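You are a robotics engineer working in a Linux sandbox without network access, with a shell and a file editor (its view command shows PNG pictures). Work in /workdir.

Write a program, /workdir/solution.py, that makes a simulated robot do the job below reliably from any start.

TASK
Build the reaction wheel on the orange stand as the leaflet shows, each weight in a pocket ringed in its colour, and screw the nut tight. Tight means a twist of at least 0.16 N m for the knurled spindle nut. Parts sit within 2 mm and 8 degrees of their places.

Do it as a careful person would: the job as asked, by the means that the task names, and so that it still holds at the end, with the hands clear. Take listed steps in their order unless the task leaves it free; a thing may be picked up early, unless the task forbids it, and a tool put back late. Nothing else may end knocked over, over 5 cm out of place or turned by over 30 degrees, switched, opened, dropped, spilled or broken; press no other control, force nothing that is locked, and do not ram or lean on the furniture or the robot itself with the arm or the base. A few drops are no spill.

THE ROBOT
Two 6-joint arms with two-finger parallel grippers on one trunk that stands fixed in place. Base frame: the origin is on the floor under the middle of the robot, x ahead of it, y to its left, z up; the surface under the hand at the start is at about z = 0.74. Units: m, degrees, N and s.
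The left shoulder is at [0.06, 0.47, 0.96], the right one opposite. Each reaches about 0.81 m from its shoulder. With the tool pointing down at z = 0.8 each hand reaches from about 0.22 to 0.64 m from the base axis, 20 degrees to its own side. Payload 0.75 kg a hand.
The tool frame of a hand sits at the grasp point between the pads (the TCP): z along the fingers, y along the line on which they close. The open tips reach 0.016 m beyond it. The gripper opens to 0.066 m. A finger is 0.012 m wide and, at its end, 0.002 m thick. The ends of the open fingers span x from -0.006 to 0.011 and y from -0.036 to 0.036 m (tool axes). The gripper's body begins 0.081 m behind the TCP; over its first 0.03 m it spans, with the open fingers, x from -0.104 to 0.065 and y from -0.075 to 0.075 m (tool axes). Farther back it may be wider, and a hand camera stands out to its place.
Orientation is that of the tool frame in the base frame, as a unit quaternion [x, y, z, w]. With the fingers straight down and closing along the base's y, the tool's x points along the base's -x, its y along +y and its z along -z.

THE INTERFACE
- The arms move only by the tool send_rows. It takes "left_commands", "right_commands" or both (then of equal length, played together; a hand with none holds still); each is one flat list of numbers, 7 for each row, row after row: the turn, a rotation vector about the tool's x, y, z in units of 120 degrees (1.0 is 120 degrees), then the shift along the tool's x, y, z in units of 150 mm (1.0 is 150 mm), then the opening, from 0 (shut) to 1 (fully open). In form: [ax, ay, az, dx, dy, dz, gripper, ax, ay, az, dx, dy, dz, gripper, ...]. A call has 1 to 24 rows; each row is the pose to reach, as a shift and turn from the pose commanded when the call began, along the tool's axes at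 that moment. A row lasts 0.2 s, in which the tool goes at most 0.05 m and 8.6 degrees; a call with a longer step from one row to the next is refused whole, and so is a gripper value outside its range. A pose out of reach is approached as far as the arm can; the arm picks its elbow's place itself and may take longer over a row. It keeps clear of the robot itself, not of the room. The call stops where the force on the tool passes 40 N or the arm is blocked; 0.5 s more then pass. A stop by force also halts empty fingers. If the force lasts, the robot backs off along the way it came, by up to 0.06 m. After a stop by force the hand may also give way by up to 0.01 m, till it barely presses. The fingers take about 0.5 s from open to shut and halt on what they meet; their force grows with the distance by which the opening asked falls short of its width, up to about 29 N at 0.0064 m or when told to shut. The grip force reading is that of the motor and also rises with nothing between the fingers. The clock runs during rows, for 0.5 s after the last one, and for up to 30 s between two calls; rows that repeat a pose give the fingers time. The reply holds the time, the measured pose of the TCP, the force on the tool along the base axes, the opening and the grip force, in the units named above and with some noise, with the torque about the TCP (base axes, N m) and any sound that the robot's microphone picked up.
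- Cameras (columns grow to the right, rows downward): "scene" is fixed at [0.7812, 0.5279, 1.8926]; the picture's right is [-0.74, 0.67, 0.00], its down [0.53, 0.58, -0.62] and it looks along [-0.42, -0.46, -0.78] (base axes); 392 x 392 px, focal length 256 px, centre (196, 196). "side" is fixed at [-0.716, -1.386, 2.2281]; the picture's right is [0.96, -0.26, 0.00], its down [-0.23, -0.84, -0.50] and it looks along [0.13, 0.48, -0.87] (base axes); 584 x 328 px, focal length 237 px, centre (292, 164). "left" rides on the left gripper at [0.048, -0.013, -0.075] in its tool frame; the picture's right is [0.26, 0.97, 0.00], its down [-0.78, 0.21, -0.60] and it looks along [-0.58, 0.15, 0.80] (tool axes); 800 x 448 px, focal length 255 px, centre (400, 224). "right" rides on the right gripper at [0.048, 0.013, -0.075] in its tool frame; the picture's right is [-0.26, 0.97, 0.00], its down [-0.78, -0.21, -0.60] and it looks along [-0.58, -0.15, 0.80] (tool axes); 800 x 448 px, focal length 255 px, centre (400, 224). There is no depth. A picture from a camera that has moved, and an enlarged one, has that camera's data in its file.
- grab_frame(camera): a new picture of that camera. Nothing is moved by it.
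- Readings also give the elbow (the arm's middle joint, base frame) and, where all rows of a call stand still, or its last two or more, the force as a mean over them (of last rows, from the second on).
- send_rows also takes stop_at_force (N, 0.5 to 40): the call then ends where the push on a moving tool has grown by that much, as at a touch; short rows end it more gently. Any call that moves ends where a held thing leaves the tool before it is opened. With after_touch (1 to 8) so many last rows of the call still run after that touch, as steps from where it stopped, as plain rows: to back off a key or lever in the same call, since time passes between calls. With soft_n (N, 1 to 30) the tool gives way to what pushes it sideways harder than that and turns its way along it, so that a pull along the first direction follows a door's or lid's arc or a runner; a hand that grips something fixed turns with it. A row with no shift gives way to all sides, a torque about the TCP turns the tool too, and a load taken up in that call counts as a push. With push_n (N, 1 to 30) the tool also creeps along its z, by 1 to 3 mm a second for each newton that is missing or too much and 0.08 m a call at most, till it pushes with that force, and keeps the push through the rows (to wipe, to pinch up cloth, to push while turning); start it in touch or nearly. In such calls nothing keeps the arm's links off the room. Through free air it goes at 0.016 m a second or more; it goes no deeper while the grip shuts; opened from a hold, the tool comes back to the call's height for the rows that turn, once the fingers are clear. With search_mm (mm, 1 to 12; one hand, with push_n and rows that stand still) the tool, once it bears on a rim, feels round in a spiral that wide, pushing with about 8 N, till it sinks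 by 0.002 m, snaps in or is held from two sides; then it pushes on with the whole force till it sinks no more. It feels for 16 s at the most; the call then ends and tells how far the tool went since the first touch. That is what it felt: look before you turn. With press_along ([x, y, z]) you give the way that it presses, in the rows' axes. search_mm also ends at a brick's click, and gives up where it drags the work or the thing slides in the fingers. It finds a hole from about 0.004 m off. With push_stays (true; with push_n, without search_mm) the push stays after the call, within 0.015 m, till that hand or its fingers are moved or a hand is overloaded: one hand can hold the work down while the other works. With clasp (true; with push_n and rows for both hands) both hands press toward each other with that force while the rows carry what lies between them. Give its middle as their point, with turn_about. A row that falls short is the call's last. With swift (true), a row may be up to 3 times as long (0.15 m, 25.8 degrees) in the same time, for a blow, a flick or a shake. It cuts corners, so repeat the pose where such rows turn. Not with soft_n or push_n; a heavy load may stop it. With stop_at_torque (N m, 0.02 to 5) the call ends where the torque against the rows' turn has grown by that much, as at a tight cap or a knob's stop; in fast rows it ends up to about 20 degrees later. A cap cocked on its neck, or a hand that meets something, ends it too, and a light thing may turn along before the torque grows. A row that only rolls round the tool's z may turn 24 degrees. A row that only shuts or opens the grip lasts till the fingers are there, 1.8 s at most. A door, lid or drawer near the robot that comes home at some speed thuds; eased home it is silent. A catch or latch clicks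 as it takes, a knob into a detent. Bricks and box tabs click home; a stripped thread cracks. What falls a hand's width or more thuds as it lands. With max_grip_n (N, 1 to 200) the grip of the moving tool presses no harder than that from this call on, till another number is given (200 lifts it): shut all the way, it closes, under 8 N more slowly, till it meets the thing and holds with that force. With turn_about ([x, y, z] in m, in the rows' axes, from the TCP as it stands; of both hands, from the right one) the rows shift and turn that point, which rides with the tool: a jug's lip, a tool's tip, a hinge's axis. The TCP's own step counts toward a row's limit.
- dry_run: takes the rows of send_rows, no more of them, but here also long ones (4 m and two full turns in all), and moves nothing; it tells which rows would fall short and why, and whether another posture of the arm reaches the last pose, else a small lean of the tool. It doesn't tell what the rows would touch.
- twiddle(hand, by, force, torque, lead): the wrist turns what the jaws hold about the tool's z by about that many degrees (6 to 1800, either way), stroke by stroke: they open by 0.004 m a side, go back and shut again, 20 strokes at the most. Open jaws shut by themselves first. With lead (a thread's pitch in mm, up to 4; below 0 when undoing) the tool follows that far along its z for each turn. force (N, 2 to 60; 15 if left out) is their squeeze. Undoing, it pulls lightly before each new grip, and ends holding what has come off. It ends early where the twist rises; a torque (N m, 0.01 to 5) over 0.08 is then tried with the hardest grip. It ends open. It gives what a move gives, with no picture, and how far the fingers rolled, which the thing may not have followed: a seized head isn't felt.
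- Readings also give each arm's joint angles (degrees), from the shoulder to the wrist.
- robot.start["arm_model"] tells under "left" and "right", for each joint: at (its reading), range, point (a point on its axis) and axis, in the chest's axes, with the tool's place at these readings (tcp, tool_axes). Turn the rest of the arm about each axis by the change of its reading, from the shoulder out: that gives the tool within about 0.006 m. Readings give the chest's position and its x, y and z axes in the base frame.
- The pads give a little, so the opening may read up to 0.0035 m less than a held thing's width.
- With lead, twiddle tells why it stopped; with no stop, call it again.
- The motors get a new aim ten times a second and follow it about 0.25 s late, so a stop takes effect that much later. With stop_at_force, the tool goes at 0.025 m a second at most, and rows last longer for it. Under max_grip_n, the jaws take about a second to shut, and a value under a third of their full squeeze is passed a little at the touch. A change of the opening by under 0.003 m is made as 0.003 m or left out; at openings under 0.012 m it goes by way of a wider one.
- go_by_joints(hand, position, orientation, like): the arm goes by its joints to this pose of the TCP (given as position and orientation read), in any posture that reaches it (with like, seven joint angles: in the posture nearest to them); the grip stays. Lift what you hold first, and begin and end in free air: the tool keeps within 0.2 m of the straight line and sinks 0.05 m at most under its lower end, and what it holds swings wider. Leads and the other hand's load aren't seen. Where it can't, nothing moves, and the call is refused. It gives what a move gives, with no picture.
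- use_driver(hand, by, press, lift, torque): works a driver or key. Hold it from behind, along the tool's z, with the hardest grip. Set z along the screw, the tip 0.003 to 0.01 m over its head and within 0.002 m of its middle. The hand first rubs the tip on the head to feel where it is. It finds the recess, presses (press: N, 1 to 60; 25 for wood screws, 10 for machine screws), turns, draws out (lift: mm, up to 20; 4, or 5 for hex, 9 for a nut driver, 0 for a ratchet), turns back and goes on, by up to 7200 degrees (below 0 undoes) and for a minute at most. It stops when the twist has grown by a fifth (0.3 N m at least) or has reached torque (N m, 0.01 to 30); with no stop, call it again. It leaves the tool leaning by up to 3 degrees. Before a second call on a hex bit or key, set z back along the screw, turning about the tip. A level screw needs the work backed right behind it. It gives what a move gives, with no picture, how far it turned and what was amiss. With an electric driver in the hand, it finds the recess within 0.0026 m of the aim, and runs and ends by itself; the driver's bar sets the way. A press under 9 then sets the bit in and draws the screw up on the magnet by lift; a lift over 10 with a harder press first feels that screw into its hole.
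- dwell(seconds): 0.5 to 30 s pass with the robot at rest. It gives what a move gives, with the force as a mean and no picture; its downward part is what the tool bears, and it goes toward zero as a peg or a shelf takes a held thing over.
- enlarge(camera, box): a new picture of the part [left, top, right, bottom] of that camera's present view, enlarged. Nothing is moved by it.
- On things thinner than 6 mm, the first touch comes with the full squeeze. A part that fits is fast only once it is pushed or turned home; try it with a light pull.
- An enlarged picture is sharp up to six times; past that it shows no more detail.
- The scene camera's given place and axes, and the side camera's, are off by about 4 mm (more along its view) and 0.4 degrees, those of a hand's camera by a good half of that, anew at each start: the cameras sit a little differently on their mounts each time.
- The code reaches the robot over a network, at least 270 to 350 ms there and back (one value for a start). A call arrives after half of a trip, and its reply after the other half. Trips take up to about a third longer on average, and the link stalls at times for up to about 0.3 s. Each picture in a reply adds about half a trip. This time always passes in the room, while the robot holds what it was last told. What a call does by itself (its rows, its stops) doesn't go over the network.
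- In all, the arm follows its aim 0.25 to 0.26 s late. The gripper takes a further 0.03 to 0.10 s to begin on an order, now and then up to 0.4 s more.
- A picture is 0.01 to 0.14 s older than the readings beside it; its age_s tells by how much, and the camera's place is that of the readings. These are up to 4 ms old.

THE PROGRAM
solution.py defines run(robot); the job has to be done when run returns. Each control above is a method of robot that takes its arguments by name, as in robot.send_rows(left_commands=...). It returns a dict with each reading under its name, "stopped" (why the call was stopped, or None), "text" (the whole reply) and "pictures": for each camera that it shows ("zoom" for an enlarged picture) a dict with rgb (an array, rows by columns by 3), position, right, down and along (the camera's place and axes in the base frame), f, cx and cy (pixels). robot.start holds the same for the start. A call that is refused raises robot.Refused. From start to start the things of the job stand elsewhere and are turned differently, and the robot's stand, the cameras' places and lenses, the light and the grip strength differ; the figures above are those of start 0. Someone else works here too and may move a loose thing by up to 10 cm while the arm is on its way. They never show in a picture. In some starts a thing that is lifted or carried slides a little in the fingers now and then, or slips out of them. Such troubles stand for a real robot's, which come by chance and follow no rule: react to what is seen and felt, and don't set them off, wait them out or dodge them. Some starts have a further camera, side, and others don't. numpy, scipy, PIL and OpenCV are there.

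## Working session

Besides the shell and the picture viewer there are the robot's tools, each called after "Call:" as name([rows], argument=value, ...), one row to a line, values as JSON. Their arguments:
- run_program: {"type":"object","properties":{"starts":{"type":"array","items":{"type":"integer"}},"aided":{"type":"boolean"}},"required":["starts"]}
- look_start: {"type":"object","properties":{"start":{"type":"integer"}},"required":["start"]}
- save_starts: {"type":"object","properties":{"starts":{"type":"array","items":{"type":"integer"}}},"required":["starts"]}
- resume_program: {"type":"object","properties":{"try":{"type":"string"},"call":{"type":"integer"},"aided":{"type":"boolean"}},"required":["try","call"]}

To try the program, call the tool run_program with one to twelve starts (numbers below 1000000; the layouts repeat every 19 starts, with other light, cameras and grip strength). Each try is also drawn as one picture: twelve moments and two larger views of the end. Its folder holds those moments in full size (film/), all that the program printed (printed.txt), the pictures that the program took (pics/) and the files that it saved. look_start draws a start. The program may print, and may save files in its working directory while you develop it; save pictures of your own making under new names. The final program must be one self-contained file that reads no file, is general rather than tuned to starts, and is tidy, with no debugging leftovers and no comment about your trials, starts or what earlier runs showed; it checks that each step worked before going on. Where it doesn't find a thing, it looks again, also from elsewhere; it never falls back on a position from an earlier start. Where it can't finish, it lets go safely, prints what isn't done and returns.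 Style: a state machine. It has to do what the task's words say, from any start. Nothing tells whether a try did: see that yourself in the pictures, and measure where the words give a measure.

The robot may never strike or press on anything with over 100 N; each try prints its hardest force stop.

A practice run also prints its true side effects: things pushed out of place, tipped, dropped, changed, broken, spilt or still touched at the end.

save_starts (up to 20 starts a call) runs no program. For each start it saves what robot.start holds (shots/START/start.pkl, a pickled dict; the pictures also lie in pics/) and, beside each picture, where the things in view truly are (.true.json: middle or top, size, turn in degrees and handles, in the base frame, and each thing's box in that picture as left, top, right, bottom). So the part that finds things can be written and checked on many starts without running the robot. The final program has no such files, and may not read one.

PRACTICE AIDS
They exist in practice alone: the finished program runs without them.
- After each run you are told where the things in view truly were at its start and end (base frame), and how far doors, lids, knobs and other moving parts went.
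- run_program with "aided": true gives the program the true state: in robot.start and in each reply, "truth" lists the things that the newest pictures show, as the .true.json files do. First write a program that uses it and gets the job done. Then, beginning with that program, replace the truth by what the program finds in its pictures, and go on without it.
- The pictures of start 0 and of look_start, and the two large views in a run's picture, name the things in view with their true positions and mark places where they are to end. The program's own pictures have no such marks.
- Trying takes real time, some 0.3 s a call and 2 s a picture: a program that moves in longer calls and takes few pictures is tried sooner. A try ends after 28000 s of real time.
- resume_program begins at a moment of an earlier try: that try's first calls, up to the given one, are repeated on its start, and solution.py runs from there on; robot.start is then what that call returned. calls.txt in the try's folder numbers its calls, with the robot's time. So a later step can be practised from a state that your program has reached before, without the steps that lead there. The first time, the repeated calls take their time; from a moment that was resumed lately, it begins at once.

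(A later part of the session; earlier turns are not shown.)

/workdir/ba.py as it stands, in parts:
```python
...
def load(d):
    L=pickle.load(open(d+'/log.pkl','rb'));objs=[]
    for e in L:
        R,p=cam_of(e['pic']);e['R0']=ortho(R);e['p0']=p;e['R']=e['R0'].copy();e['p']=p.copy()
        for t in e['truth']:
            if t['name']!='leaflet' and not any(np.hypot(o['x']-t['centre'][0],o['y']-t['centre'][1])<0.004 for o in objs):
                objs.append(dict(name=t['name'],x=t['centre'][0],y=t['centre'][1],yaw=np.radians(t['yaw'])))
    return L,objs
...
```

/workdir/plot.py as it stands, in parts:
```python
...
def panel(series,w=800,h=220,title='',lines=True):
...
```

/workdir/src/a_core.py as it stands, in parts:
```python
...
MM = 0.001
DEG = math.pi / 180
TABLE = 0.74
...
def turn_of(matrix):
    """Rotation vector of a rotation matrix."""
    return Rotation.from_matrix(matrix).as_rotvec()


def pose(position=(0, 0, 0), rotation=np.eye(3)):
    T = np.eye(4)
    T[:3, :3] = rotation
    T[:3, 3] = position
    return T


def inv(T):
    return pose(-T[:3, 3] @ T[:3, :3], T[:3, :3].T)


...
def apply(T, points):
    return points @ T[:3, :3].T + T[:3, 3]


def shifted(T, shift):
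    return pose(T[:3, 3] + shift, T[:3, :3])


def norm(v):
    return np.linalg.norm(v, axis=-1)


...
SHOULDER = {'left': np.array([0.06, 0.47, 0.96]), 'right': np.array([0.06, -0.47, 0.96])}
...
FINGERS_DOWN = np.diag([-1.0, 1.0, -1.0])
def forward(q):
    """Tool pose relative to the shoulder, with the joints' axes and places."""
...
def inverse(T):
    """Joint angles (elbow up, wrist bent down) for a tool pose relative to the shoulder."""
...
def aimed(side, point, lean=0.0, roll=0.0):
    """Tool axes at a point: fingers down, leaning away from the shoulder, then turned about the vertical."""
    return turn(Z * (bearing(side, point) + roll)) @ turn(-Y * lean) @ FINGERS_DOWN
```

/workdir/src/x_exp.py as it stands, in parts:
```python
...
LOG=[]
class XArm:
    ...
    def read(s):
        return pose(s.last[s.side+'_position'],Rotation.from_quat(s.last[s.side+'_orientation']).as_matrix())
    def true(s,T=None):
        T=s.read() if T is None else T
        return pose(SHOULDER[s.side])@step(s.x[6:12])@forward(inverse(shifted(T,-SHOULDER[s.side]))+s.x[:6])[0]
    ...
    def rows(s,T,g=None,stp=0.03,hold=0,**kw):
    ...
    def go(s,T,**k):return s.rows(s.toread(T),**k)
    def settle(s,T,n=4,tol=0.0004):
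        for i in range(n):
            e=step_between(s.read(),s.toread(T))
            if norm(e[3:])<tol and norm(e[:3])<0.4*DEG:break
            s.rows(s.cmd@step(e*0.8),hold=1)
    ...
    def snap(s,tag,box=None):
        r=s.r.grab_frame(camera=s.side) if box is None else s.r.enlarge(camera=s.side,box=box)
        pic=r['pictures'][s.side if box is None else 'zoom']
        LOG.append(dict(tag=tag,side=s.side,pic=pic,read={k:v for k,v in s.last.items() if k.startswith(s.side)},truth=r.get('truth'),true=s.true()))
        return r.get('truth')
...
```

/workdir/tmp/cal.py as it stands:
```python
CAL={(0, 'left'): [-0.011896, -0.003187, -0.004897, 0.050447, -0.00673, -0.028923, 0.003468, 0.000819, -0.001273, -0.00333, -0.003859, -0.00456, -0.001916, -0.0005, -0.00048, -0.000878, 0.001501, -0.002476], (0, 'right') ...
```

```bash
cd /workdir && head -52 runs/008_start0/printed.txt | sed 's/array//g' | cut -c1-210; cat > lm.py <<'EOF'
import pickle,sys,cv2,numpy as np
from PIL import Image
# usage: lm.py log.pkl out cols scale idx...
L=pickle.load(open(sys.argv[1],'rb'));cols=int(sys.argv[3]);sc=float(sys.argv[4]);ids=[int(i) for i in sys.argv[5:]] or range(len(L))
ims=[]
for i in ids:
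    im=cv2.resize(L[i]['pic']['rgb'],None,fx=sc,fy=sc,interpolation=cv2.INTER_AREA);cv2.putText(im,f"{i} {L[i]['tag']}",(4,14),0,0.5,(255,255,0),1);ims.append(im)
h=max(i.shape[0] for i in ims);w=max(i.shape[1] for i in ims)
out=np.zeros((h*((len(ims)+cols-1)//cols),w*cols,3),'u1')
for k,i in enumerate(ims):out[h*(k//cols):h*(k//cols)+i.shape[0],w*(k%cols):w*(k%cols)+i.shape[1]]=i
Image.fromarray(out).save(sys.argv[2])
EOF
python3 lm.py runs/008_start0/log.pkl tmp/m.png 3 0.66
```

```text
spacer down t18 pos [402.33 204.88  18.11] ('err', ([-0.03, -0.22, -0.89]), ([-0.21, -0.08, -0.02])) cmd-read [-1.67  2.25 -4.04] F [1.0, -0.7, 1.0] Tq [0.08, 0.1, -0.06] gap 0.042 0.0 []
spacer shut t21 pos [402.48 205.61  17.26] ('err', ([ 0.12,  0.51, -1.74]), ([ 0.16, -0.35, -0.02])) cmd-read [-1.77  1.45 -3.14] F [1.1, -0.6, 0.8] Tq [0.09, 0.07, 0.01] gap 0.0247 29.0 []
spacer up t25 pos [401.38 206.56 146.69]  cmd-read [ 1.06 -1.44  9.27] F [0.7, -0.9, -2.1] Tq [-0.01, -0.04, -0.02] gap 0.0247 28.9 []
spacer hover t34 pos [494.21 107.66 117.17] ('err', ([-0.12, -0.37, -2.83]), ([-0.03,  0.28,  0.02])) cmd-read [0.53 0.36 3.18] F [-1.9, 1.5, 0.2] Tq [0.05, 0.03, 0.04] gap 0.0247 29.0 []
spacer in 95 t37 pos [494.42 107.43 112.57] ('err', ([ 0.08, -0.6 , -1.43]), ([-0.07,  0.18, -0.02])) cmd-read [0.33 0.56 1.78] F [2.4, -1.3, 0.9] Tq [0.09, 0.08, -0.01] gap 0.0247 29.1 []
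spacer in 89 t39 pos [495.49 107.01 111.88] ('err', ([ 1.16, -1.02,  3.88]), ([-0.45, -0.16, -0.04])) cmd-read [-0.77  0.96 -3.52] F [0.1, -0.2, 5.0] Tq [0.15, 0.14, -0.02] gap 0.0247 29.4 []
spacer in 83 t40 pos [496.38 106.89 109.89] ('err', ([ 2.05, -1.14,  7.89]), ([-0.64, -0.33, -0.07])) cmd-read [-1.67  1.06 -7.52] F [-1.9, 1.8, 3.5] Tq [0.08, 0.13, 0.0] gap 0.0247 29.0 []
spacer in 77 t42 pos [495.42 107.58 101.88] ('err', ([ 1.08, -0.45,  5.88]), ([-0.31, -0.09, -0.11])) cmd-read [-0.67  0.36 -5.52] F [-4.5, 2.8, 2.6] Tq [0.08, 0.06, -0.02] gap 0.0247 28.7 []
spacer in 71 t44 pos [495.31 107.64  94.88] ('err', ([ 0.98, -0.39,  4.88]), ([-0.51, -0.25, -0.18])) cmd-read [-0.57  0.26 -4.52] F [0.6, 0.1, 1.7] Tq [0.07, 0.07, -0.02] gap 0.0245 29.0 []
spacer in 65 t45 pos [495.42 107.62  88.37] ('err', ([ 1.08, -0.41,  4.37]), ([-0.47, -0.13, -0.21])) cmd-read [-0.67  0.26 -4.02] F [-2.1, 2.0, 1.1] Tq [0.1, 0.08, -0.04] gap 0.0245 29.5 []
spacer in 59 t47 pos [495.32 107.4   84.16] ('err', ([ 0.98, -0.63,  6.16]), ([-0.48, -0.13, -0.24])) cmd-read [-0.57  0.46 -5.82] F [-1.9, 1.8, 2.2] Tq [0.08, 0.11, -0.02] gap 0.0245 29.0 []
spacer in 53 t48 pos [495.13 107.69  80.07] ('err', ([ 0.8 , -0.34,  8.07]), ([-0.34, -0.07, -0.12])) cmd-read [-0.37  0.16 -7.72] F [-4.2, 3.5, 6.4] Tq [0.12, 0.15, 0.01] gap 0.0245 29.2 []
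spacer in 47 t50 pos [495.82 107.27  78.77] ('err', ([ 1.48, -0.76, 12.77]), ([-0.52, -0.23, -0.39])) cmd-read [ -1.07   0.56 -12.42] F [-6.9, 5.2, 12.0] Tq [0.15, 0.18, -0.01] gap 0.0242 29.2 []
spacer in 41 t51 pos [496.21 106.85  76.58] ('err', ([ 1.88, -1.18, 16.58]), ([-0.57, -0.34, -0.4 ])) cmd-read [ -1.47   0.96 -16.22] F [-8.1, 7.4, 16.7] Tq [0.18, 0.17, -0.01] gap 0.0245 29.3 []
spacer in 39 t53 pos [496.22 106.4   65.58] ('err', ([ 1.89, -1.63,  7.68]), ([-0.43, -0.26, -0.45])) cmd-read [-1.47  1.36 -7.32] F [-3.3, 2.2, 5.0] Tq [0.08, 0.16, -0.01] gap 0.0242 29.3 []
spacer open t55 pos [496.33 106.39  62.18]  cmd-read [-1.57  1.36 -3.92] F [-1.1, 0.0, 1.2] Tq [0.09, 0.08, -0.01] gap 0.0384 0.0 []
[([0.492, 0.11, 0.789], -84.0, 0, [0.784, 0.794])]
wheel down t74 pos [556.24 369.82  29.24] ('err', ([-1.79,  1.42, -0.76]), ([0.26, 0.51, 0.03])) cmd-read [ 0.27  1.51 -1.89] F [-2.3, 1.0, 0.7] Tq [-0.04, -0.13, 0.02] gap 0.0422 0.1 []
wheel shut t77 pos [556.12 368.82  29.42] ('err', ([-1.91,  0.42, -0.58]), ([ 0.15,  0.53, -0.08])) cmd-read [ 0.37  2.51 -2.09] F [0.8, -0.1, 3.2] Tq [-0.05, 0.19, 0.03] gap 0.0254 29.3 []
wheel up t80 pos [554.62 366.66 138.47]  cmd-read [ 3.46  1.83 17.35] F [0.8, -0.4, -3.7] Tq [-0.05, -0.07, 0.0] gap 0.0254 29.0 []
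wheel hover t90 pos [494.51 108.68 131.96] ('err', ([0.21, 0.69, 0.96]), ([0.39, 0.01, 0.02])) cmd-read [ 0.71 -1.57  6.34] F [-3.1, 2.0, -3.6] Tq [-0.05, -0.08, 0.0] gap 0.0254 28.8 []
wheel in 95 t93 pos [495.6  107.65 129.47] ('err', ([ 1.3 , -0.33,  4.47]), ([ 0.15, -0.27,  0.1 ])) cmd-read [-0.39 -0.57  2.84] F [2.5, -2.2, -1.0] Tq [0.1, 0.05, -0.02] gap 0.0254 29.0 []
wheel in 89 t94 pos [496.19 107.44 127.37] ('err', ([ 1.89, -0.55,  8.37]), ([-0.04, -0.43,  0.07])) cmd-read [-0.99 -0.37 -1.06] F [0.8, -0.5, -1.5] Tq [0.06, 0.04, -0.03] gap 0.0254 28.3 []
wheel in 83 t96 pos [497.17 106.41 125.38] ('err', ([ 2.88, -1.58, 12.38]), ([-0.42, -0.77,  0.04])) cmd-read [-1.99  0.63 -5.06] F [1.8, -0.8, 4.6] Tq [0.12, 0.1, -0.01] gap 0.0254 29.0 []
wheel in 77 t98 pos [499.14 104.76 123.71] ('err', ([ 4.85, -3.22, 16.71]), ([-0.9 , -1.32,  0.15])) cmd-read [-3.99  2.23 -9.36] F [4.4, -4.9, 10.0] Tq [0.09, 0.06, -0.05] gap 0.0252 29.2 []
wheel in 71 t99 pos [500.41 102.8  121.12] ('err', ([ 6.11, -5.18, 20.12]), ([-1.52, -1.94,  0.1 ])) cmd-read [ -5.29   4.13 -12.76] F [5.9, -4.9, 9.5] Tq [0.03, 0.09, 0.04] gap 0.0252 29.1 []
wheel in 65 t100 pos [497.25 102.81 115.09] ('err', ([ 2.95, -5.18, 20.09]), ([-1.06, -1.38, -0.33])) cmd-read [ -2.09   4.13 -12.76] F [-0.5, -0.8, 9.2] Tq [0.14, 0.09, -0.03] gap 0.025 29.4 []
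wheel in 59 t102 pos [498.03 102.18 114.  ] ('err', ([ 3.74, -5.8 , 25.  ]), ([-1.29, -1.65, -0.57])) cmd-read [ -2.89   4.73 -17.66] F [-1.6, 1.5, 16.1] Tq [0.26, 0.06, -0.04] gap 0.0247 29.6 []
wheel in 53 t104 pos [498.52 101.96 113.11] ('err', ([ 4.22, -6.03, 30.11]), ([-1.52, -1.93, -0.49])) cmd-read [ -3.39   4.93 -22.76] F [-4.4, 2.7, 18.4] Tq [0.28, 0.1, 0.06] gap 0.0247 29.0 []
wheel in 49 t105 pos [499.1  101.23 111.53] ('err', ([ 4.81, -6.76, 32.63]), ([-1.77, -2.2 , -0.4 ])) cmd-read [ -3.99   5.63 -25.26] F [-3.4, 2.5, 20.3] Tq [0.29, 0.11, 0.03] gap 0.0247 28.6 []
wheel open t107 pos [495.4  104.05  90.54]  cmd-read [-0.19  2.83 -4.36] F [0.2, -1.1, 0.4] Tq [0.08, 0.11, -0.01] gap 0.0379 0.1 []
[([0.492, 0.11, 0.805], -86.0, 0, [0.794, 0.817])]
{'stopped': None, 'text': 'every row is in reach', 'every row is in reach': '', 'truth': [{'name': 'spacer ring', 'centre': [0.492, 0.11, 0.789], 'size': [0.026, 0.026, 0.01], 'yaw': -84.0, 'tilt': 0, 'foot_top
```

View /workdir/tmp/m.png

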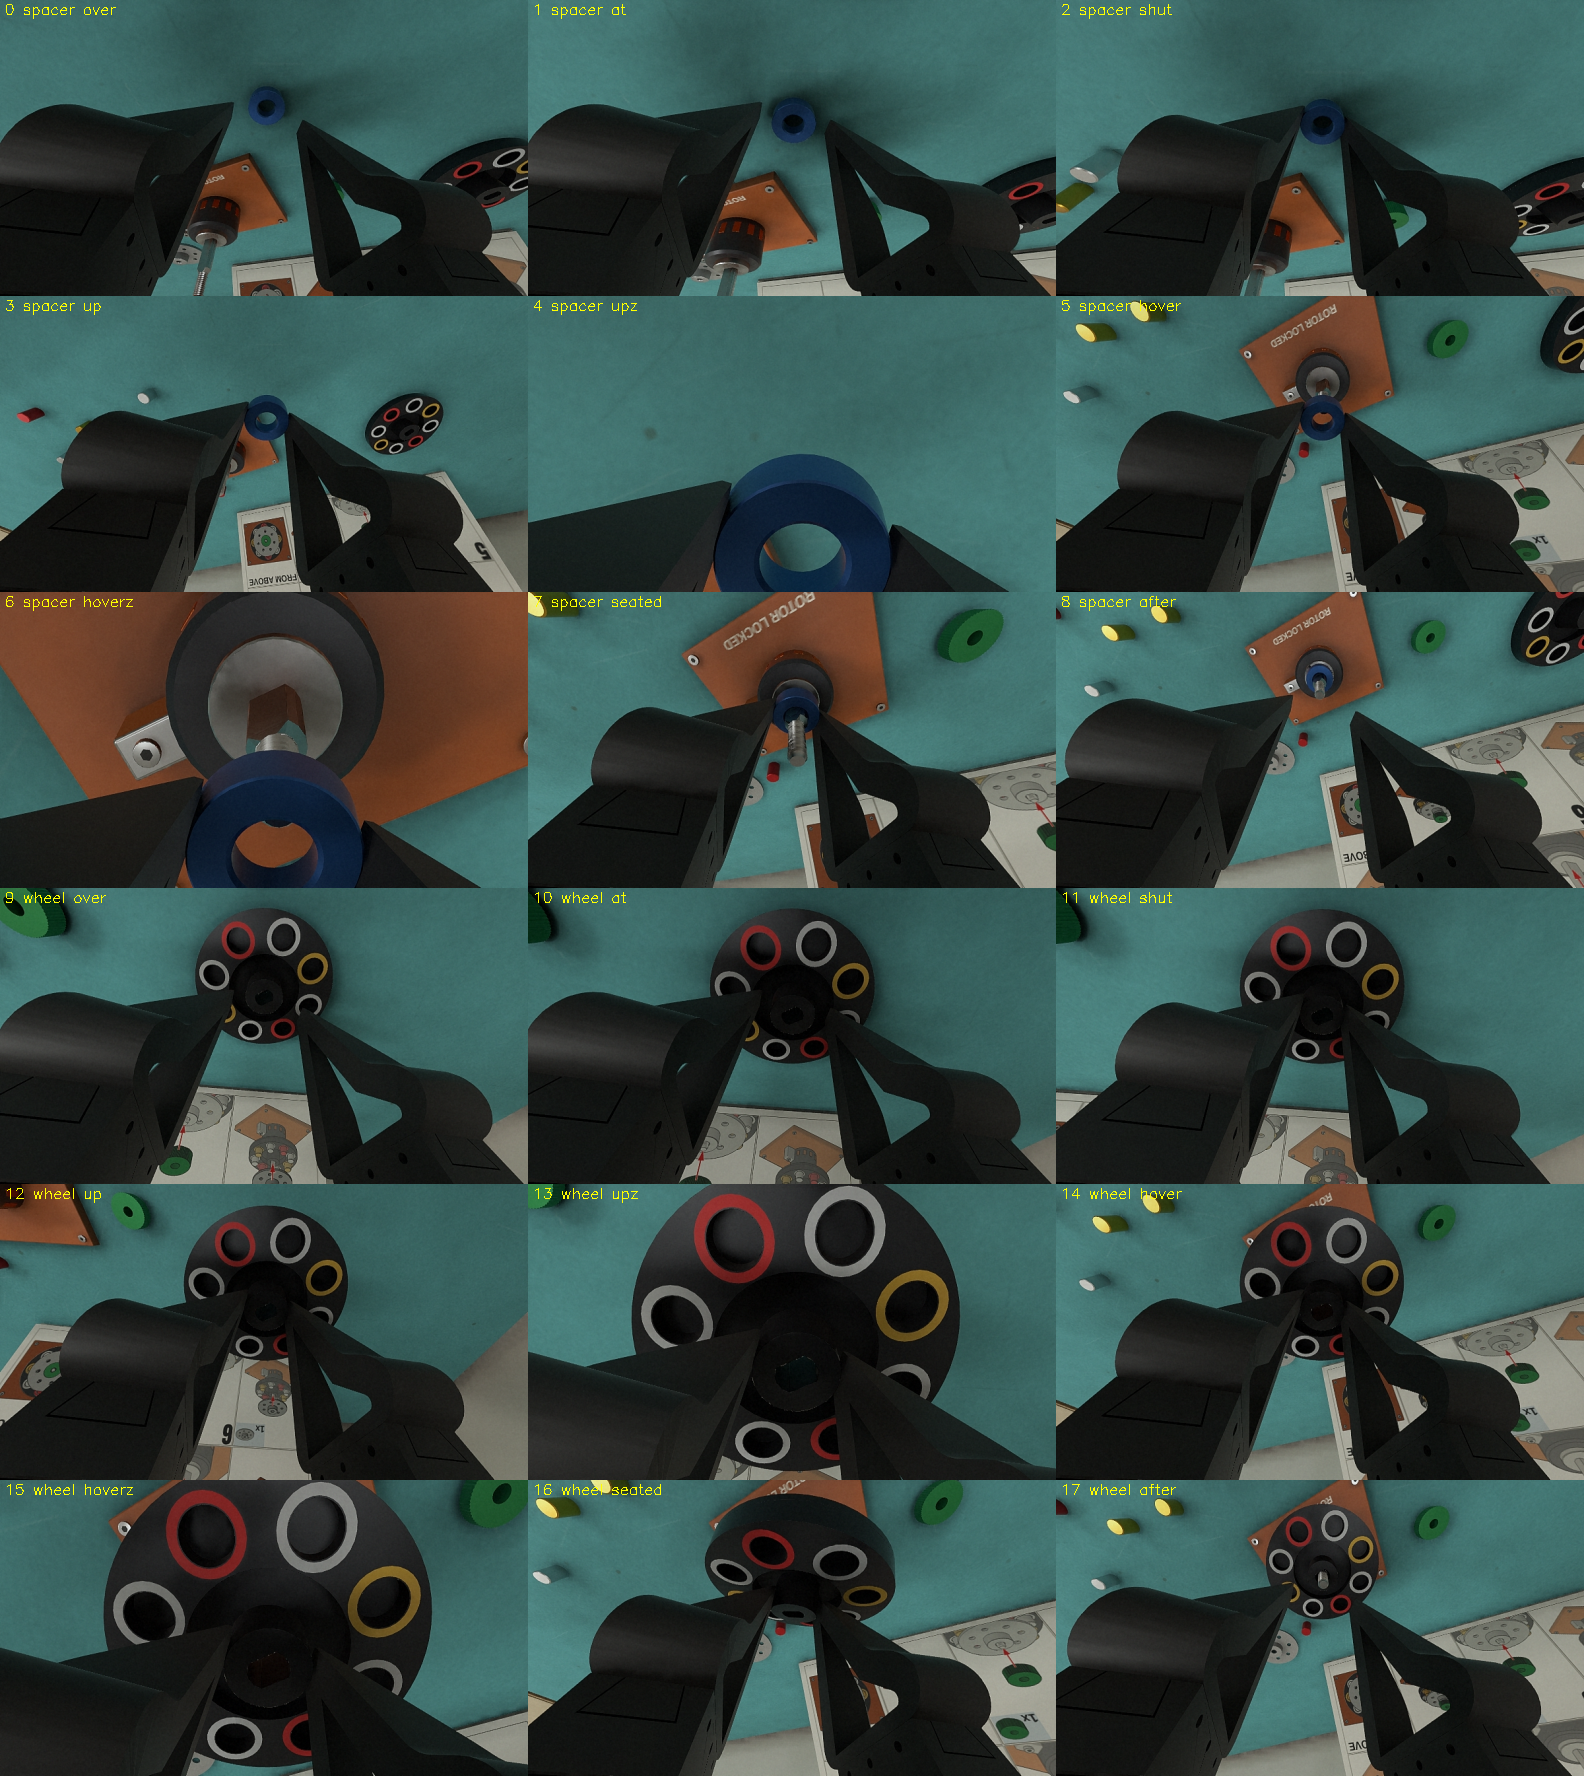

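```bash
cd /workdir && cat > src/x2.py <<'EOF'
def run(robot):
    L=XArm(robot,'left',np.zeros(18));R=XArm(robot,'right',np.zeros(18))
    R.rows(pose([0.3,-0.35,0.95],FINGERS_DOWN))
    S=np.array([0.46,0.14,0.88]);T=pose(S,aimed('left',S,10*DEG))
    L.rows(shifted(T,[0,0,0.05]));L.rows(T,hold=1)
    q0=inverse(shifted(T,-SHOULDER['left']));out=[]
    def at(dq,hold=0):
        L.rows(shifted(forward(q0+dq)[0],SHOULDER['left']),hold=hold)
        out.append(np.r_[dq,inverse(shifted(L.read(),-SHOULDER['left']))-q0,np.radians(np.delete(L.last['left_joint angles'],2)),L.last['left_ft_force']])
    amp=np.array([0.5,1.6,1.0,1.0,1.0,1.0])*DEG
    s=np.r_[np.linspace(0,1,15),np.linspace(1,-1,41),np.linspace(-1,1,41)]
    for v in s:at(amp*v)
    for v in np.r_[np.linspace(1,-1,9),np.linspace(-1,1,9),np.linspace(1,-1,9)]:at(amp*v*1.5)
    for k in range(4):at(-amp*1.5,hold=5)
    np.save('st.npy',np.array(out))
EOF
cat src/a_core.py tmp/cal.py src/x_exp.py src/x2.py > solution.py; cat plot.py
```

```text
import numpy as np,cv2
COL=[(0,0,0),(0,0,255),(255,0,0),(0,150,0),(0,150,255),(200,0,200)]
def panel(series,w=800,h=220,title='',lines=True):
    im=np.full((h,w,3),255,'u1')
    xs=np.concatenate([np.asarray(s[0],float) for s in series]);ys=np.concatenate([np.asarray(s[1],float) for s in series])
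    x0,x1,y0,y1=xs.min(),xs.max()+1e-9,ys.min(),ys.max()+1e-9
    X=lambda x:int(45+(x-x0)/(x1-x0)*(w-55));Y=lambda y:int(h-18-(y-y0)/(y1-y0)*(h-30))
    for y in np.linspace(y0,y1,5):cv2.line(im,(45,Y(y)),(w,Y(y)),(225,)*3);cv2.putText(im,'%.2f'%y,(0,Y(y)+4),0,0.38,(0,0,0))
    for x in np.linspace(x0,x1,6):cv2.putText(im,'%.3g'%x,(X(x)-15,h-3),0,0.38,(0,0,0))
    if y0<0<y1:cv2.line(im,(45,Y(0)),(w,Y(0)),(150,)*3)
    for s,c in zip(series,COL):
        p=[(X(x),Y(y)) for x,y in zip(*s)]
        for a in p:cv2.circle(im,a,2,c,-1)
        if lines:cv2.polylines(im,[np.array(p)],False,c)
    cv2.putText(im,title,(50,12),0,0.45,(0,0,0));return im
def grid(ps,cols,out='tmp/v.png'):
    while len(ps)%cols:ps.append(ps[0]*0+255)
    cv2.imwrite(out,np.vstack([np.hstack(ps[i:i+cols]) for i in range(0,len(ps),cols)]))
```

Call:
run_program(starts=[0,3], aided=true)

```text
start 0: the program ran to its end; ended at 141 s after 131 calls; force stops 0; side effects: none; picture: runs/009_start0/film.png
truly, at the start (base frame, m): spacer ring middle [0.4, 0.207, 0.745], turned -93.0 degrees; pocketed reaction wheel middle [0.555, 0.369, 0.751], turned -61.0 degrees; brass rim weight middle [0.371, -0.063, 0.75], turned -86.0 degrees; steel rim weight middle [0.369, 0.055, 0.75], turned -113.0 degrees; aluminium rim weight middle [0.327, -0.113, 0.75], turned -63.0 degrees; steel rim weight middle [0.552, -0.109, 0.75], turned -74.0 degrees; brass rim weight middle [0.382, -0.005, 0.75], turned -55.0 degrees; steel rim weight middle [0.397, -0.145, 0.75], turned -106.0 degrees; steel rim weight middle [0.497, -0.061, 0.75], turned -85.0 degrees; clamp disc middle [0.589, -0.025, 0.746], turned -84.0 degrees; knurled spindle nut middle [0.513, 0.229, 0.747], turned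 -57.0 degrees
truly, at the end (base frame, m): spacer ring middle [0.4, 0.207, 0.745], turned -93.0 degrees; pocketed reaction wheel middle [0.555, 0.369, 0.751], turned -61.0 degrees; brass rim weight middle [0.371, -0.063, 0.75], turned -86.0 degrees; steel rim weight middle [0.369, 0.055, 0.75], turned -113.0 degrees; aluminium rim weight middle [0.327, -0.113, 0.75], turned -63.0 degrees; steel rim weight middle [0.552, -0.109, 0.75], turned -74.0 degrees; brass rim weight middle [0.382, -0.005, 0.75], turned -55.0 degrees; steel rim weight middle [0.397, -0.145, 0.75], turned -106.0 degrees; steel rim weight middle [0.497, -0.061, 0.75], turned -85.0 degrees; clamp disc middle [0.589, -0.025, 0.746], turned -84.0 degrees; knurled spindle nut middle [0.513, 0.229, 0.747], turned -57.0 degrees; leaflet middle [0.773, 0.233, 0.873], turned -95.0 degrees

start 3: the program ran to its end; ended at 147 s after 131 calls; force stops 0; side effects: none; picture: runs/009_start3/film.png
truly, at the start (base frame, m): spacer ring middle [0.4, 0.159, 0.745], turned -94.0 degrees; pocketed reaction wheel middle [0.557, 0.341, 0.751], turned -68.0 degrees; brass rim weight middle [0.602, -0.006, 0.75], turned -104.0 degrees; steel rim weight middle [0.343, 0.092, 0.75], turned -115.0 degrees; aluminium rim weight middle [0.378, -0.114, 0.75], turned -53.0 degrees; brass rim weight middle [0.319, -0.05, 0.75], turned -66.0 degrees; steel rim weight middle [0.415, -0.125, 0.75], turned -105.0 degrees; aluminium rim weight middle [0.452, -0.032, 0.75], turned -62.0 degrees; steel rim weight middle [0.376, 0.018, 0.75], turned -110.0 degrees; clamp disc middle [0.621, -0.092, 0.746], turned -84.0 degrees; knurled spindle nut middle [0.607, 0.19, 0.747], turned -87.0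 degrees
truly, at the end (base frame, m): spacer ring middle [0.4, 0.159, 0.745], turned -94.0 degrees; pocketed reaction wheel middle [0.557, 0.341, 0.751], turned -68.0 degrees; steel rim weight middle [0.343, 0.092, 0.75], turned -115.0 degrees; aluminium rim weight middle [0.378, -0.114, 0.75], turned -53.0 degrees; brass rim weight middle [0.319, -0.05, 0.75], turned -66.0 degrees; steel rim weight middle [0.415, -0.125, 0.75], turned -105.0 degrees; aluminium rim weight middle [0.452, -0.032, 0.75], turned -62.0 degrees; steel rim weight middle [0.376, 0.018, 0.75], turned -110.0 degrees; clamp disc middle [0.621, -0.092, 0.746], turned -84.0 degrees; knurled spindle nut middle [0.607, 0.19, 0.747], turned -87.0 degrees; leaflet middle [0.759, 0.187, 0.873], turned -92.0 degrees
```

```bash
cd /workdir && python3 -c "
from plot import *
ps=[]
A=[np.degrees(np.load(f'runs/009_start{s}/st.npy')) for s in (0,3)]
for j in range(6):
    ps.append(panel([(a[:,j],a[:,6+j]) for a in A],500,260,'read vs cmd j%d'%j))
    ps.append(panel([(np.arange(len(a)),a[:,j]-a[:,6+j]) for a in A],900,260,'cmd-read j%d'%j))
cv2.imwrite('tmp/v.png',np.vstack([np.hstack(ps[i:i+2]) for i in range(0,12,2)]))
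"
```

```text
(no output)
```

View /workdir/tmp/v.png

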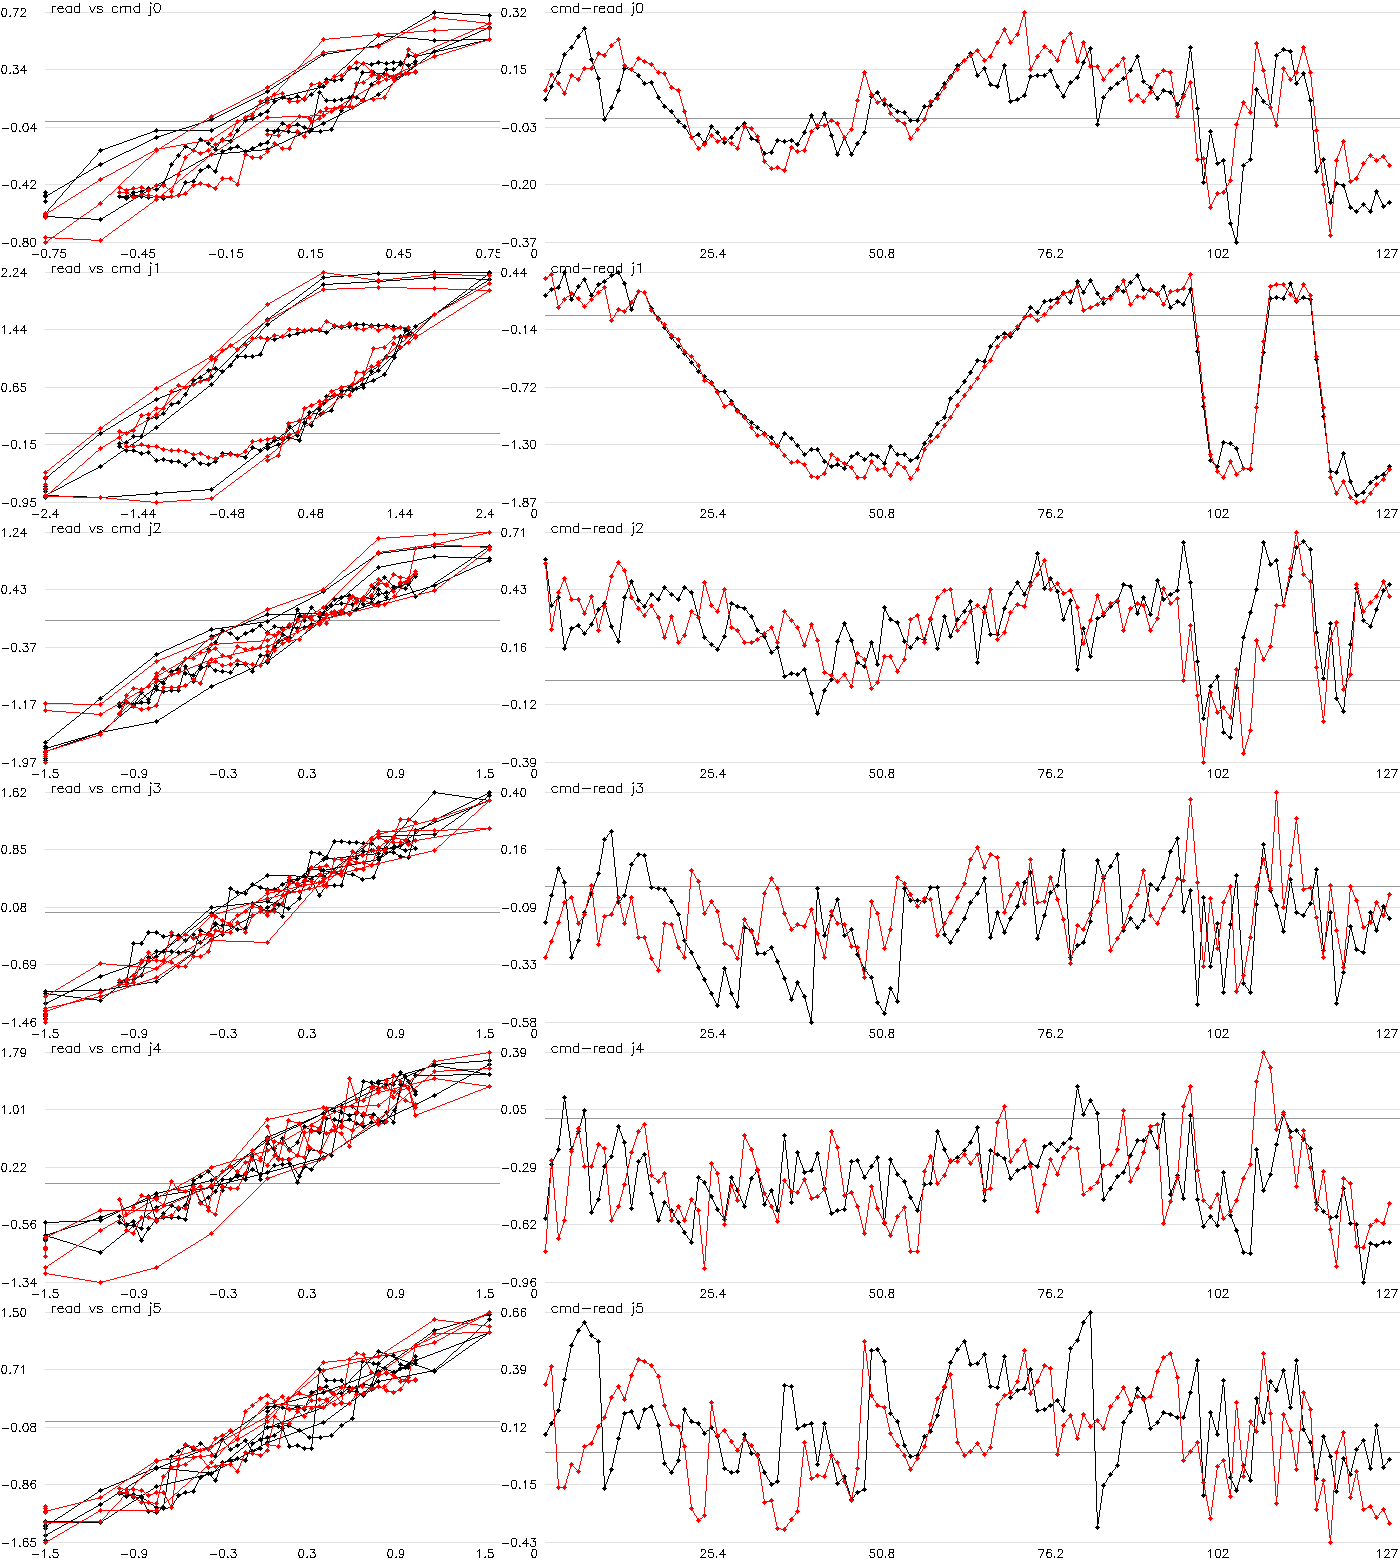

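```bash
cd /workdir && python3 -c "
import numpy as np
np.set_printoptions(precision=2,suppress=True,linewidth=170)
a=np.load('runs/009_start0/st.npy');A=np.degrees(a[:,:18]);sg=np.array([-1,1,1,-1,1,-1])
d=A[:,6:12]-A[:,12:18]*sg
print(d.std(0))
for i in list(range(15,45))+list(range(122,128)):print(A[i,:6],A[i,6:12],A[i,12:18]*sg+d.mean(0),a[i,18:])
"
```

```text
[0.04 0.05 0.07 0.06 0.07 0.08]
[0.5 1.6 1.  1.  1.  1. ] [0.4  1.36 0.65 0.87 1.22 0.8 ] [0.32 1.45 0.57 0.9  1.33 0.84] [-0.2 -0.2  0.3]
[0.47 1.52 0.95 0.95 0.95 0.95] [0.37 1.44 0.54 0.95 1.39 0.73] [0.42 1.45 0.57 0.9  1.33 0.84] [-0.7  0.5  0.1]
[0.45 1.44 0.9  0.9  0.9  0.9 ] [0.39 1.46 0.51 0.91 1.5  0.77] [0.42 1.45 0.57 0.9  1.43 0.84] [-2.2  1.5  0. ]
[0.42 1.36 0.85 0.85 0.85 0.85] [0.39 1.48 0.41 0.86 1.35 0.9 ] [0.42 1.45 0.47 0.9  1.33 0.84] [-0.4  0.6  1.5]
[0.4  1.28 0.8  0.8  0.8  0.8 ] [0.38 1.5  0.39 0.86 1.34 0.89] [0.42 1.45 0.47 0.9  1.33 0.84] [-2.2  1.6 -0.4]
[0.38 1.2  0.75 0.75 0.75 0.75] [0.39 1.5  0.36 0.87 1.36 0.79] [0.42 1.45 0.37 0.9  1.33 0.84] [-2.   1.6 -0.2]
[0.35 1.12 0.7  0.7  0.7  0.7 ] [0.37 1.5  0.25 0.93 1.37 0.5 ] [0.42 1.45 0.27 0.9  1.33 0.44] [-1.8  0.5 -1.1]
[0.32 1.04 0.65 0.65 0.65 0.65] [0.38 1.51 0.23 0.93 1.38 0.5 ] [0.42 1.45 0.27 0.9  1.33 0.44] [-0.2  1.2  0.5]
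[0.3  0.96 0.6  0.6  0.6  0.6 ] [0.35 1.52 0.3  0.94 0.95 0.46] [0.42 1.45 0.37 0.9  0.93 0.44] [ 2.5 -1.7  0.9]
[0.28 0.88 0.55 0.55 0.55 0.55] [0.35 1.49 0.34 0.94 0.93 0.46] [0.42 1.45 0.37 0.9  0.93 0.44] [-0.5  0.  -0.5]
[0.25 0.8  0.5  0.5  0.5  0.5 ] [0.28 1.47 0.33 0.95 0.96 0.38] [0.32 1.45 0.37 0.9  0.93 0.44] [ 0.6 -0.7 -0.1]
[0.22 0.72 0.45 0.45 0.45 0.45] [0.27 1.48 0.3  0.96 0.98 0.37] [0.32 1.45 0.37 0.9  0.93 0.44] [-0.2  0.2 -0.5]
[0.2  0.64 0.4  0.4  0.4  0.4 ] [0.27 1.4  0.19 0.75 0.99 0.48] [0.22 1.45 0.07 0.9  1.03 0.34] [-1.3  1.1 -0.2]
[0.17 0.56 0.35 0.35 0.35 0.35] [ 0.23  1.42 -0.02  0.8   0.7   0.45] [ 0.22  1.45 -0.03  0.8   0.73  0.34] [ 2.9 -0.8  0. ]
[0.15 0.48 0.3  0.3  0.3  0.3 ] [ 0.18  1.43 -0.05  0.81  0.73  0.39] [ 0.22  1.45 -0.03  0.8   0.73  0.34] [ 2.  -2.  -1.2]
[0.12 0.4  0.25 0.25 0.25 0.25] [ 0.14  1.42 -0.09  0.42  0.77  0.17] [ 0.22  1.35 -0.03  0.4   0.73  0.24] [-0.8  0.2 -1.6]
[0.1  0.32 0.2  0.2  0.2  0.2 ] [ 0.16  1.39 -0.11  0.39  0.56  0.2 ] [ 0.22  1.35 -0.13  0.4   0.53  0.24] [ 3.1 -2.3 -0.7]
[0.07 0.24 0.15 0.15 0.15 0.15] [ 0.14  1.36 -0.09  0.43  0.46  0.16] [ 0.22  1.35 -0.03  0.3   0.43  0.24] [ 2.1 -2.1 -0.4]
[0.05 0.16 0.1  0.1  0.1  0.1 ] [ 0.15  1.35 -0.11  0.39  0.61  0.2 ] [ 0.22  1.35 -0.03  0.3   0.53  0.24] [ 0.8 -0.4 -1. ]
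[0.02 0.08 0.05 0.05 0.05 0.05] [ 0.13  1.31 -0.08  0.31  0.48  0.2 ] [ 0.12  1.35 -0.13  0.3   0.53  0.14] [ 0.4 -1.1 -0.7]
[0. 0. 0. 0. 0. 0.] [ 0.07  1.31 -0.16  0.32  0.54  0.14] [ 0.02  1.25 -0.13  0.3   0.53  0.14] [ 0.7 -0.5 -0.9]
[-0.03 -0.08 -0.05 -0.05 -0.05 -0.05] [ 0.04  1.1  -0.07  0.34  0.05 -0.36] [ 0.02  1.15 -0.13  0.3   0.13 -0.36] [ 0.9 -0.4 -1.3]
[-0.05 -0.16 -0.1  -0.1  -0.1  -0.1 ] [ 0.02  1.07 -0.13  0.38  0.39 -0.41] [ 0.02  1.05 -0.13  0.3   0.33 -0.36] [ 0.7 -1.3 -2.2]
[-0.08 -0.24 -0.15 -0.15 -0.15 -0.15] [ 0.    1.07 -0.18  0.26  0.05 -0.26] [-0.08  1.05 -0.23  0.3   0.13 -0.36] [ 1.9 -1.7 -1.5]
[-0.1  -0.32 -0.2  -0.2  -0.2  -0.2 ] [-0.06  1.07 -0.25  0.27  0.12 -0.33] [-0.08  1.05 -0.23  0.3   0.03 -0.46] [ 2.6 -1.4 -1.4]
[-0.12 -0.4  -0.25 -0.25 -0.25 -0.25] [-0.13  0.95 -0.19  0.33  0.06 -0.39] [-0.18  0.95 -0.23  0.3   0.03 -0.46] [ 0.8 -0.4 -1.4]
[-0.15 -0.48 -0.3  -0.3  -0.3  -0.3 ] [-0.12  0.86 -0.14 -0.29 -0.09 -0.24] [-0.18  0.95 -0.23 -0.3   0.03 -0.36] [ 1.3 -2.5 -1.2]
[-0.18 -0.56 -0.35 -0.35 -0.35 -0.35] [-0.19  0.91 -0.3  -0.14  0.06 -0.49] [-0.18  0.85 -0.23 -0.3   0.03 -0.36] [ 0.6 -0.9 -2.1]
[-0.2  -0.64 -0.4  -0.4  -0.4  -0.4 ] [-0.15  0.87 -0.41 -0.28  0.16 -0.39] [-0.18  0.85 -0.33 -0.3   0.03 -0.36] [ 0.9 -1.6 -0.4]
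[-0.23 -0.72 -0.45 -0.45 -0.45 -0.45] [-0.12  0.77 -0.63 -0.4   0.09 -0.3 ] [-0.18  0.75 -0.63 -0.3   0.03 -0.36] [ 1.1  0.1 -0.7]
[-0.56 -1.8  -1.12 -1.12 -1.12 -1.12] [-0.28  0.01 -1.56 -0.86 -0.5  -1.14] [-0.28 -0.05 -1.53 -1.   -0.47 -0.96] [ 0.8 -0.6 -1.3]
[-0.75 -2.4  -1.5  -1.5  -1.5  -1.5 ] [-0.49 -0.62 -1.78 -1.22 -0.54 -1.56] [-0.48 -0.65 -1.73 -1.4  -0.57 -1.46] [ 1.4 -0.6 -0.5]
[-0.75 -2.4  -1.5  -1.5  -1.5  -1.5 ] [-0.47 -0.73 -1.76 -1.39 -0.76 -1.42] [-0.48 -0.75 -1.83 -1.4  -0.77 -1.46] [ 1.1 -1.  -0.7]
[-0.75 -2.4  -1.5  -1.5  -1.5  -1.5 ] [-0.53 -0.78 -1.84 -1.31 -0.75 -1.63] [-0.48 -0.75 -1.83 -1.4  -0.77 -1.46] [ 1.5 -0.1 -1.3]
[-0.75 -2.4  -1.5  -1.5  -1.5  -1.5 ] [-0.49 -0.8  -1.93 -1.41 -0.77 -1.43] [-0.48 -0.85 -1.93 -1.4  -0.77 -1.46] [ 2.2 -1.2 -1.7]
[-0.75 -2.4  -1.5  -1.5  -1.5  -1.5 ] [-0.5  -0.88 -1.96 -1.36 -0.77 -1.46] [-0.48 -0.85 -1.93 -1.4  -0.77 -1.46] [ 2.  -1.9 -1.3]
```

```bash
cd /workdir && tail -5 runs/008_start0/calls.txt | cut -c1-200; cat > src/x3.py <<'EOF'
def run(robot):
    r=robot.go_by_joints(hand='left',position=[0.45,0.15,0.92],orientation=Rotation.from_matrix(aimed('left',[0.45,0.15])).as_quat().tolist())
    print(r['text']);robot.start.update(r)
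    L=XArm(robot,'left',CAL[0,'left']);L.cmd=pose([0.45,0.15,0.92],aimed('left',[0.45,0.15]));L.say('sync')
    O={}
    for o in CAL[0,'objs']:O.setdefault(o[0],[]).append(o[1:])
    S=np.array([*O['stand'][0][:2],TABLE])
    def P(p,z):return np.array([p[0],p[1],TABLE+z])
    def tool(p,Rm,grip):return pose(p-Rm@grip,Rm)
    def lateral(T,n=6,tol=0.0003):
        for i in range(n):
            t=L.true();e=T[:3,3]-t[:3,3]-np.cross(turn_of(t[:3,:3]@T[:3,:3].T),T[:3,:3]@[0,0,0.025])
            if norm(e[:2])<tol:break
            L.rows(shifted(L.cmd,[e[0]*0.8,e[1]*0.8,0]))
        print('  lateral',i,e/MM)
    def pick(tag,p,h,depth,width,box,lean):
        Rm=aimed('left',p,lean);g=min(1,(width+0.012)/0.066)
        grip=np.array([0.003,0,0.016-depth/2]);c=P(p,h-depth/2+0.004*math.sin(lean))
        L.go(tool(P(p,0.13),Rm,grip),g=g);L.go(tool(c+[0,0,0.025],Rm,grip),hold=1);L.settle(tool(c+[0,0,0.025],Rm,grip),2);L.snap(tag+' over')
        T=tool(c,Rm,grip);L.rows(shifted(L.cmd,[0,0,-0.023]),stp=0.008,hold=1);L.settle(T,3);lateral(T);L.say(tag+' down',T)
        L.rows(L.cmd,g=0,hold=4);L.say(tag+' shut',T)
        t=L.true();foot=apply(inv(t),P(p,0));foot[1]=0;print('foot in hand',foot/MM)
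        L.go(tool(P(p,0.06),Rm,grip),stp=0.015);L.go(tool(P(p,0.125),Rm,grip),hold=1);L.say(tag+' up');L.snap(tag+' upz',box)
        return foot
    def put(tag,foot,p,zin,zseat,width,lean,box,off=(0,0),release=True):
        Rm=aimed('left',p,lean);p=np.array(p[:2])+off
        L.go(tool(P(p,0.11),Rm,foot));T=tool(P(p,zin+0.008),Rm,foot);L.go(T,stp=0.01,hold=1)
        def say(t):
            c=L.true();print(t,'foot',(apply(c,foot)-P(p,0))/MM,'rot',turn_of(c[:3,:3]@Rm.T)/DEG,'cmd-read',(L.cmd[:3,3]-L.read()[:3,3])/MM,'F',L.last['left_ft_force'],L.last['left_finger_gap'])
        say(tag+' hover');lateral(T)
        for k in range(4):
            e=apply(L.true(),foot)-P(p,zin+0.002)
            if e[2]<0.001:break
            L.rows(shifted(L.cmd,[-e[0]*.8,-e[1]*.8,-min(e[2],0.003)]));say(' near')
        lateral(T);say(' ready');L.snap(tag+' ready');L.snap(tag+' readyz',box)
        for k in range(12):
            L.rows(shifted(L.cmd,[0,0,-0.002]));say(' in')
            if (L.read()[2,3]-L.cmd[2,3])>0.009:break
        L.snap(tag+' seatedz',box)
        if release:
            L.rows(L.cmd,g=(width+0.008)/0.066,hold=3);L.say(tag+' open')
            L.go(tool(P(p,0.12),Rm,foot),stp=0.015,hold=1);print([(t['name'][:5],t['centre'],t['tilt'],t['foot_top_z']) for t in L.snap(tag+' after') if t['centre'][2]>0.77])
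    def pocket(k):a=(-86+45*k)*DEG;return S[:2]+0.037*np.array([math.cos(a),math.sin(a)])
    B=[330,135,470,213]
    foot=pick('steel',O['steel rim weight'][0],0.02,0.009,0.014,B,15*DEG)
    put('steel',foot,pocket(1),0.066,0.057,0.014,15*DEG,B)
    foot=pick('brass',O['brass rim weight'][1],0.02,0.009,0.014,B,15*DEG)
    put('brass',foot,pocket(4),0.066,0.057,0.014,15*DEG,B,(0.0007,0.0007))
    foot=pick('alu',O['aluminium rim weight'][0],0.02,0.009,0.014,B,25*DEG)
    put('alu',foot,pocket(6),0.066,0.057,0.014,25*DEG,B,(0.0008,-0.0008))
    pickle.dump(LOG,open('log.pkl','wb'))
EOF
cat src/a_core.py tmp/cal.py src/x_exp.py src/x3.py > solution.py
```

```text
82 107.4 s send_rows
83 109.4 s send_rows
84 109.7 s grab_frame
85 110.1 s grab_frame
86 110.6 s dry_run
```

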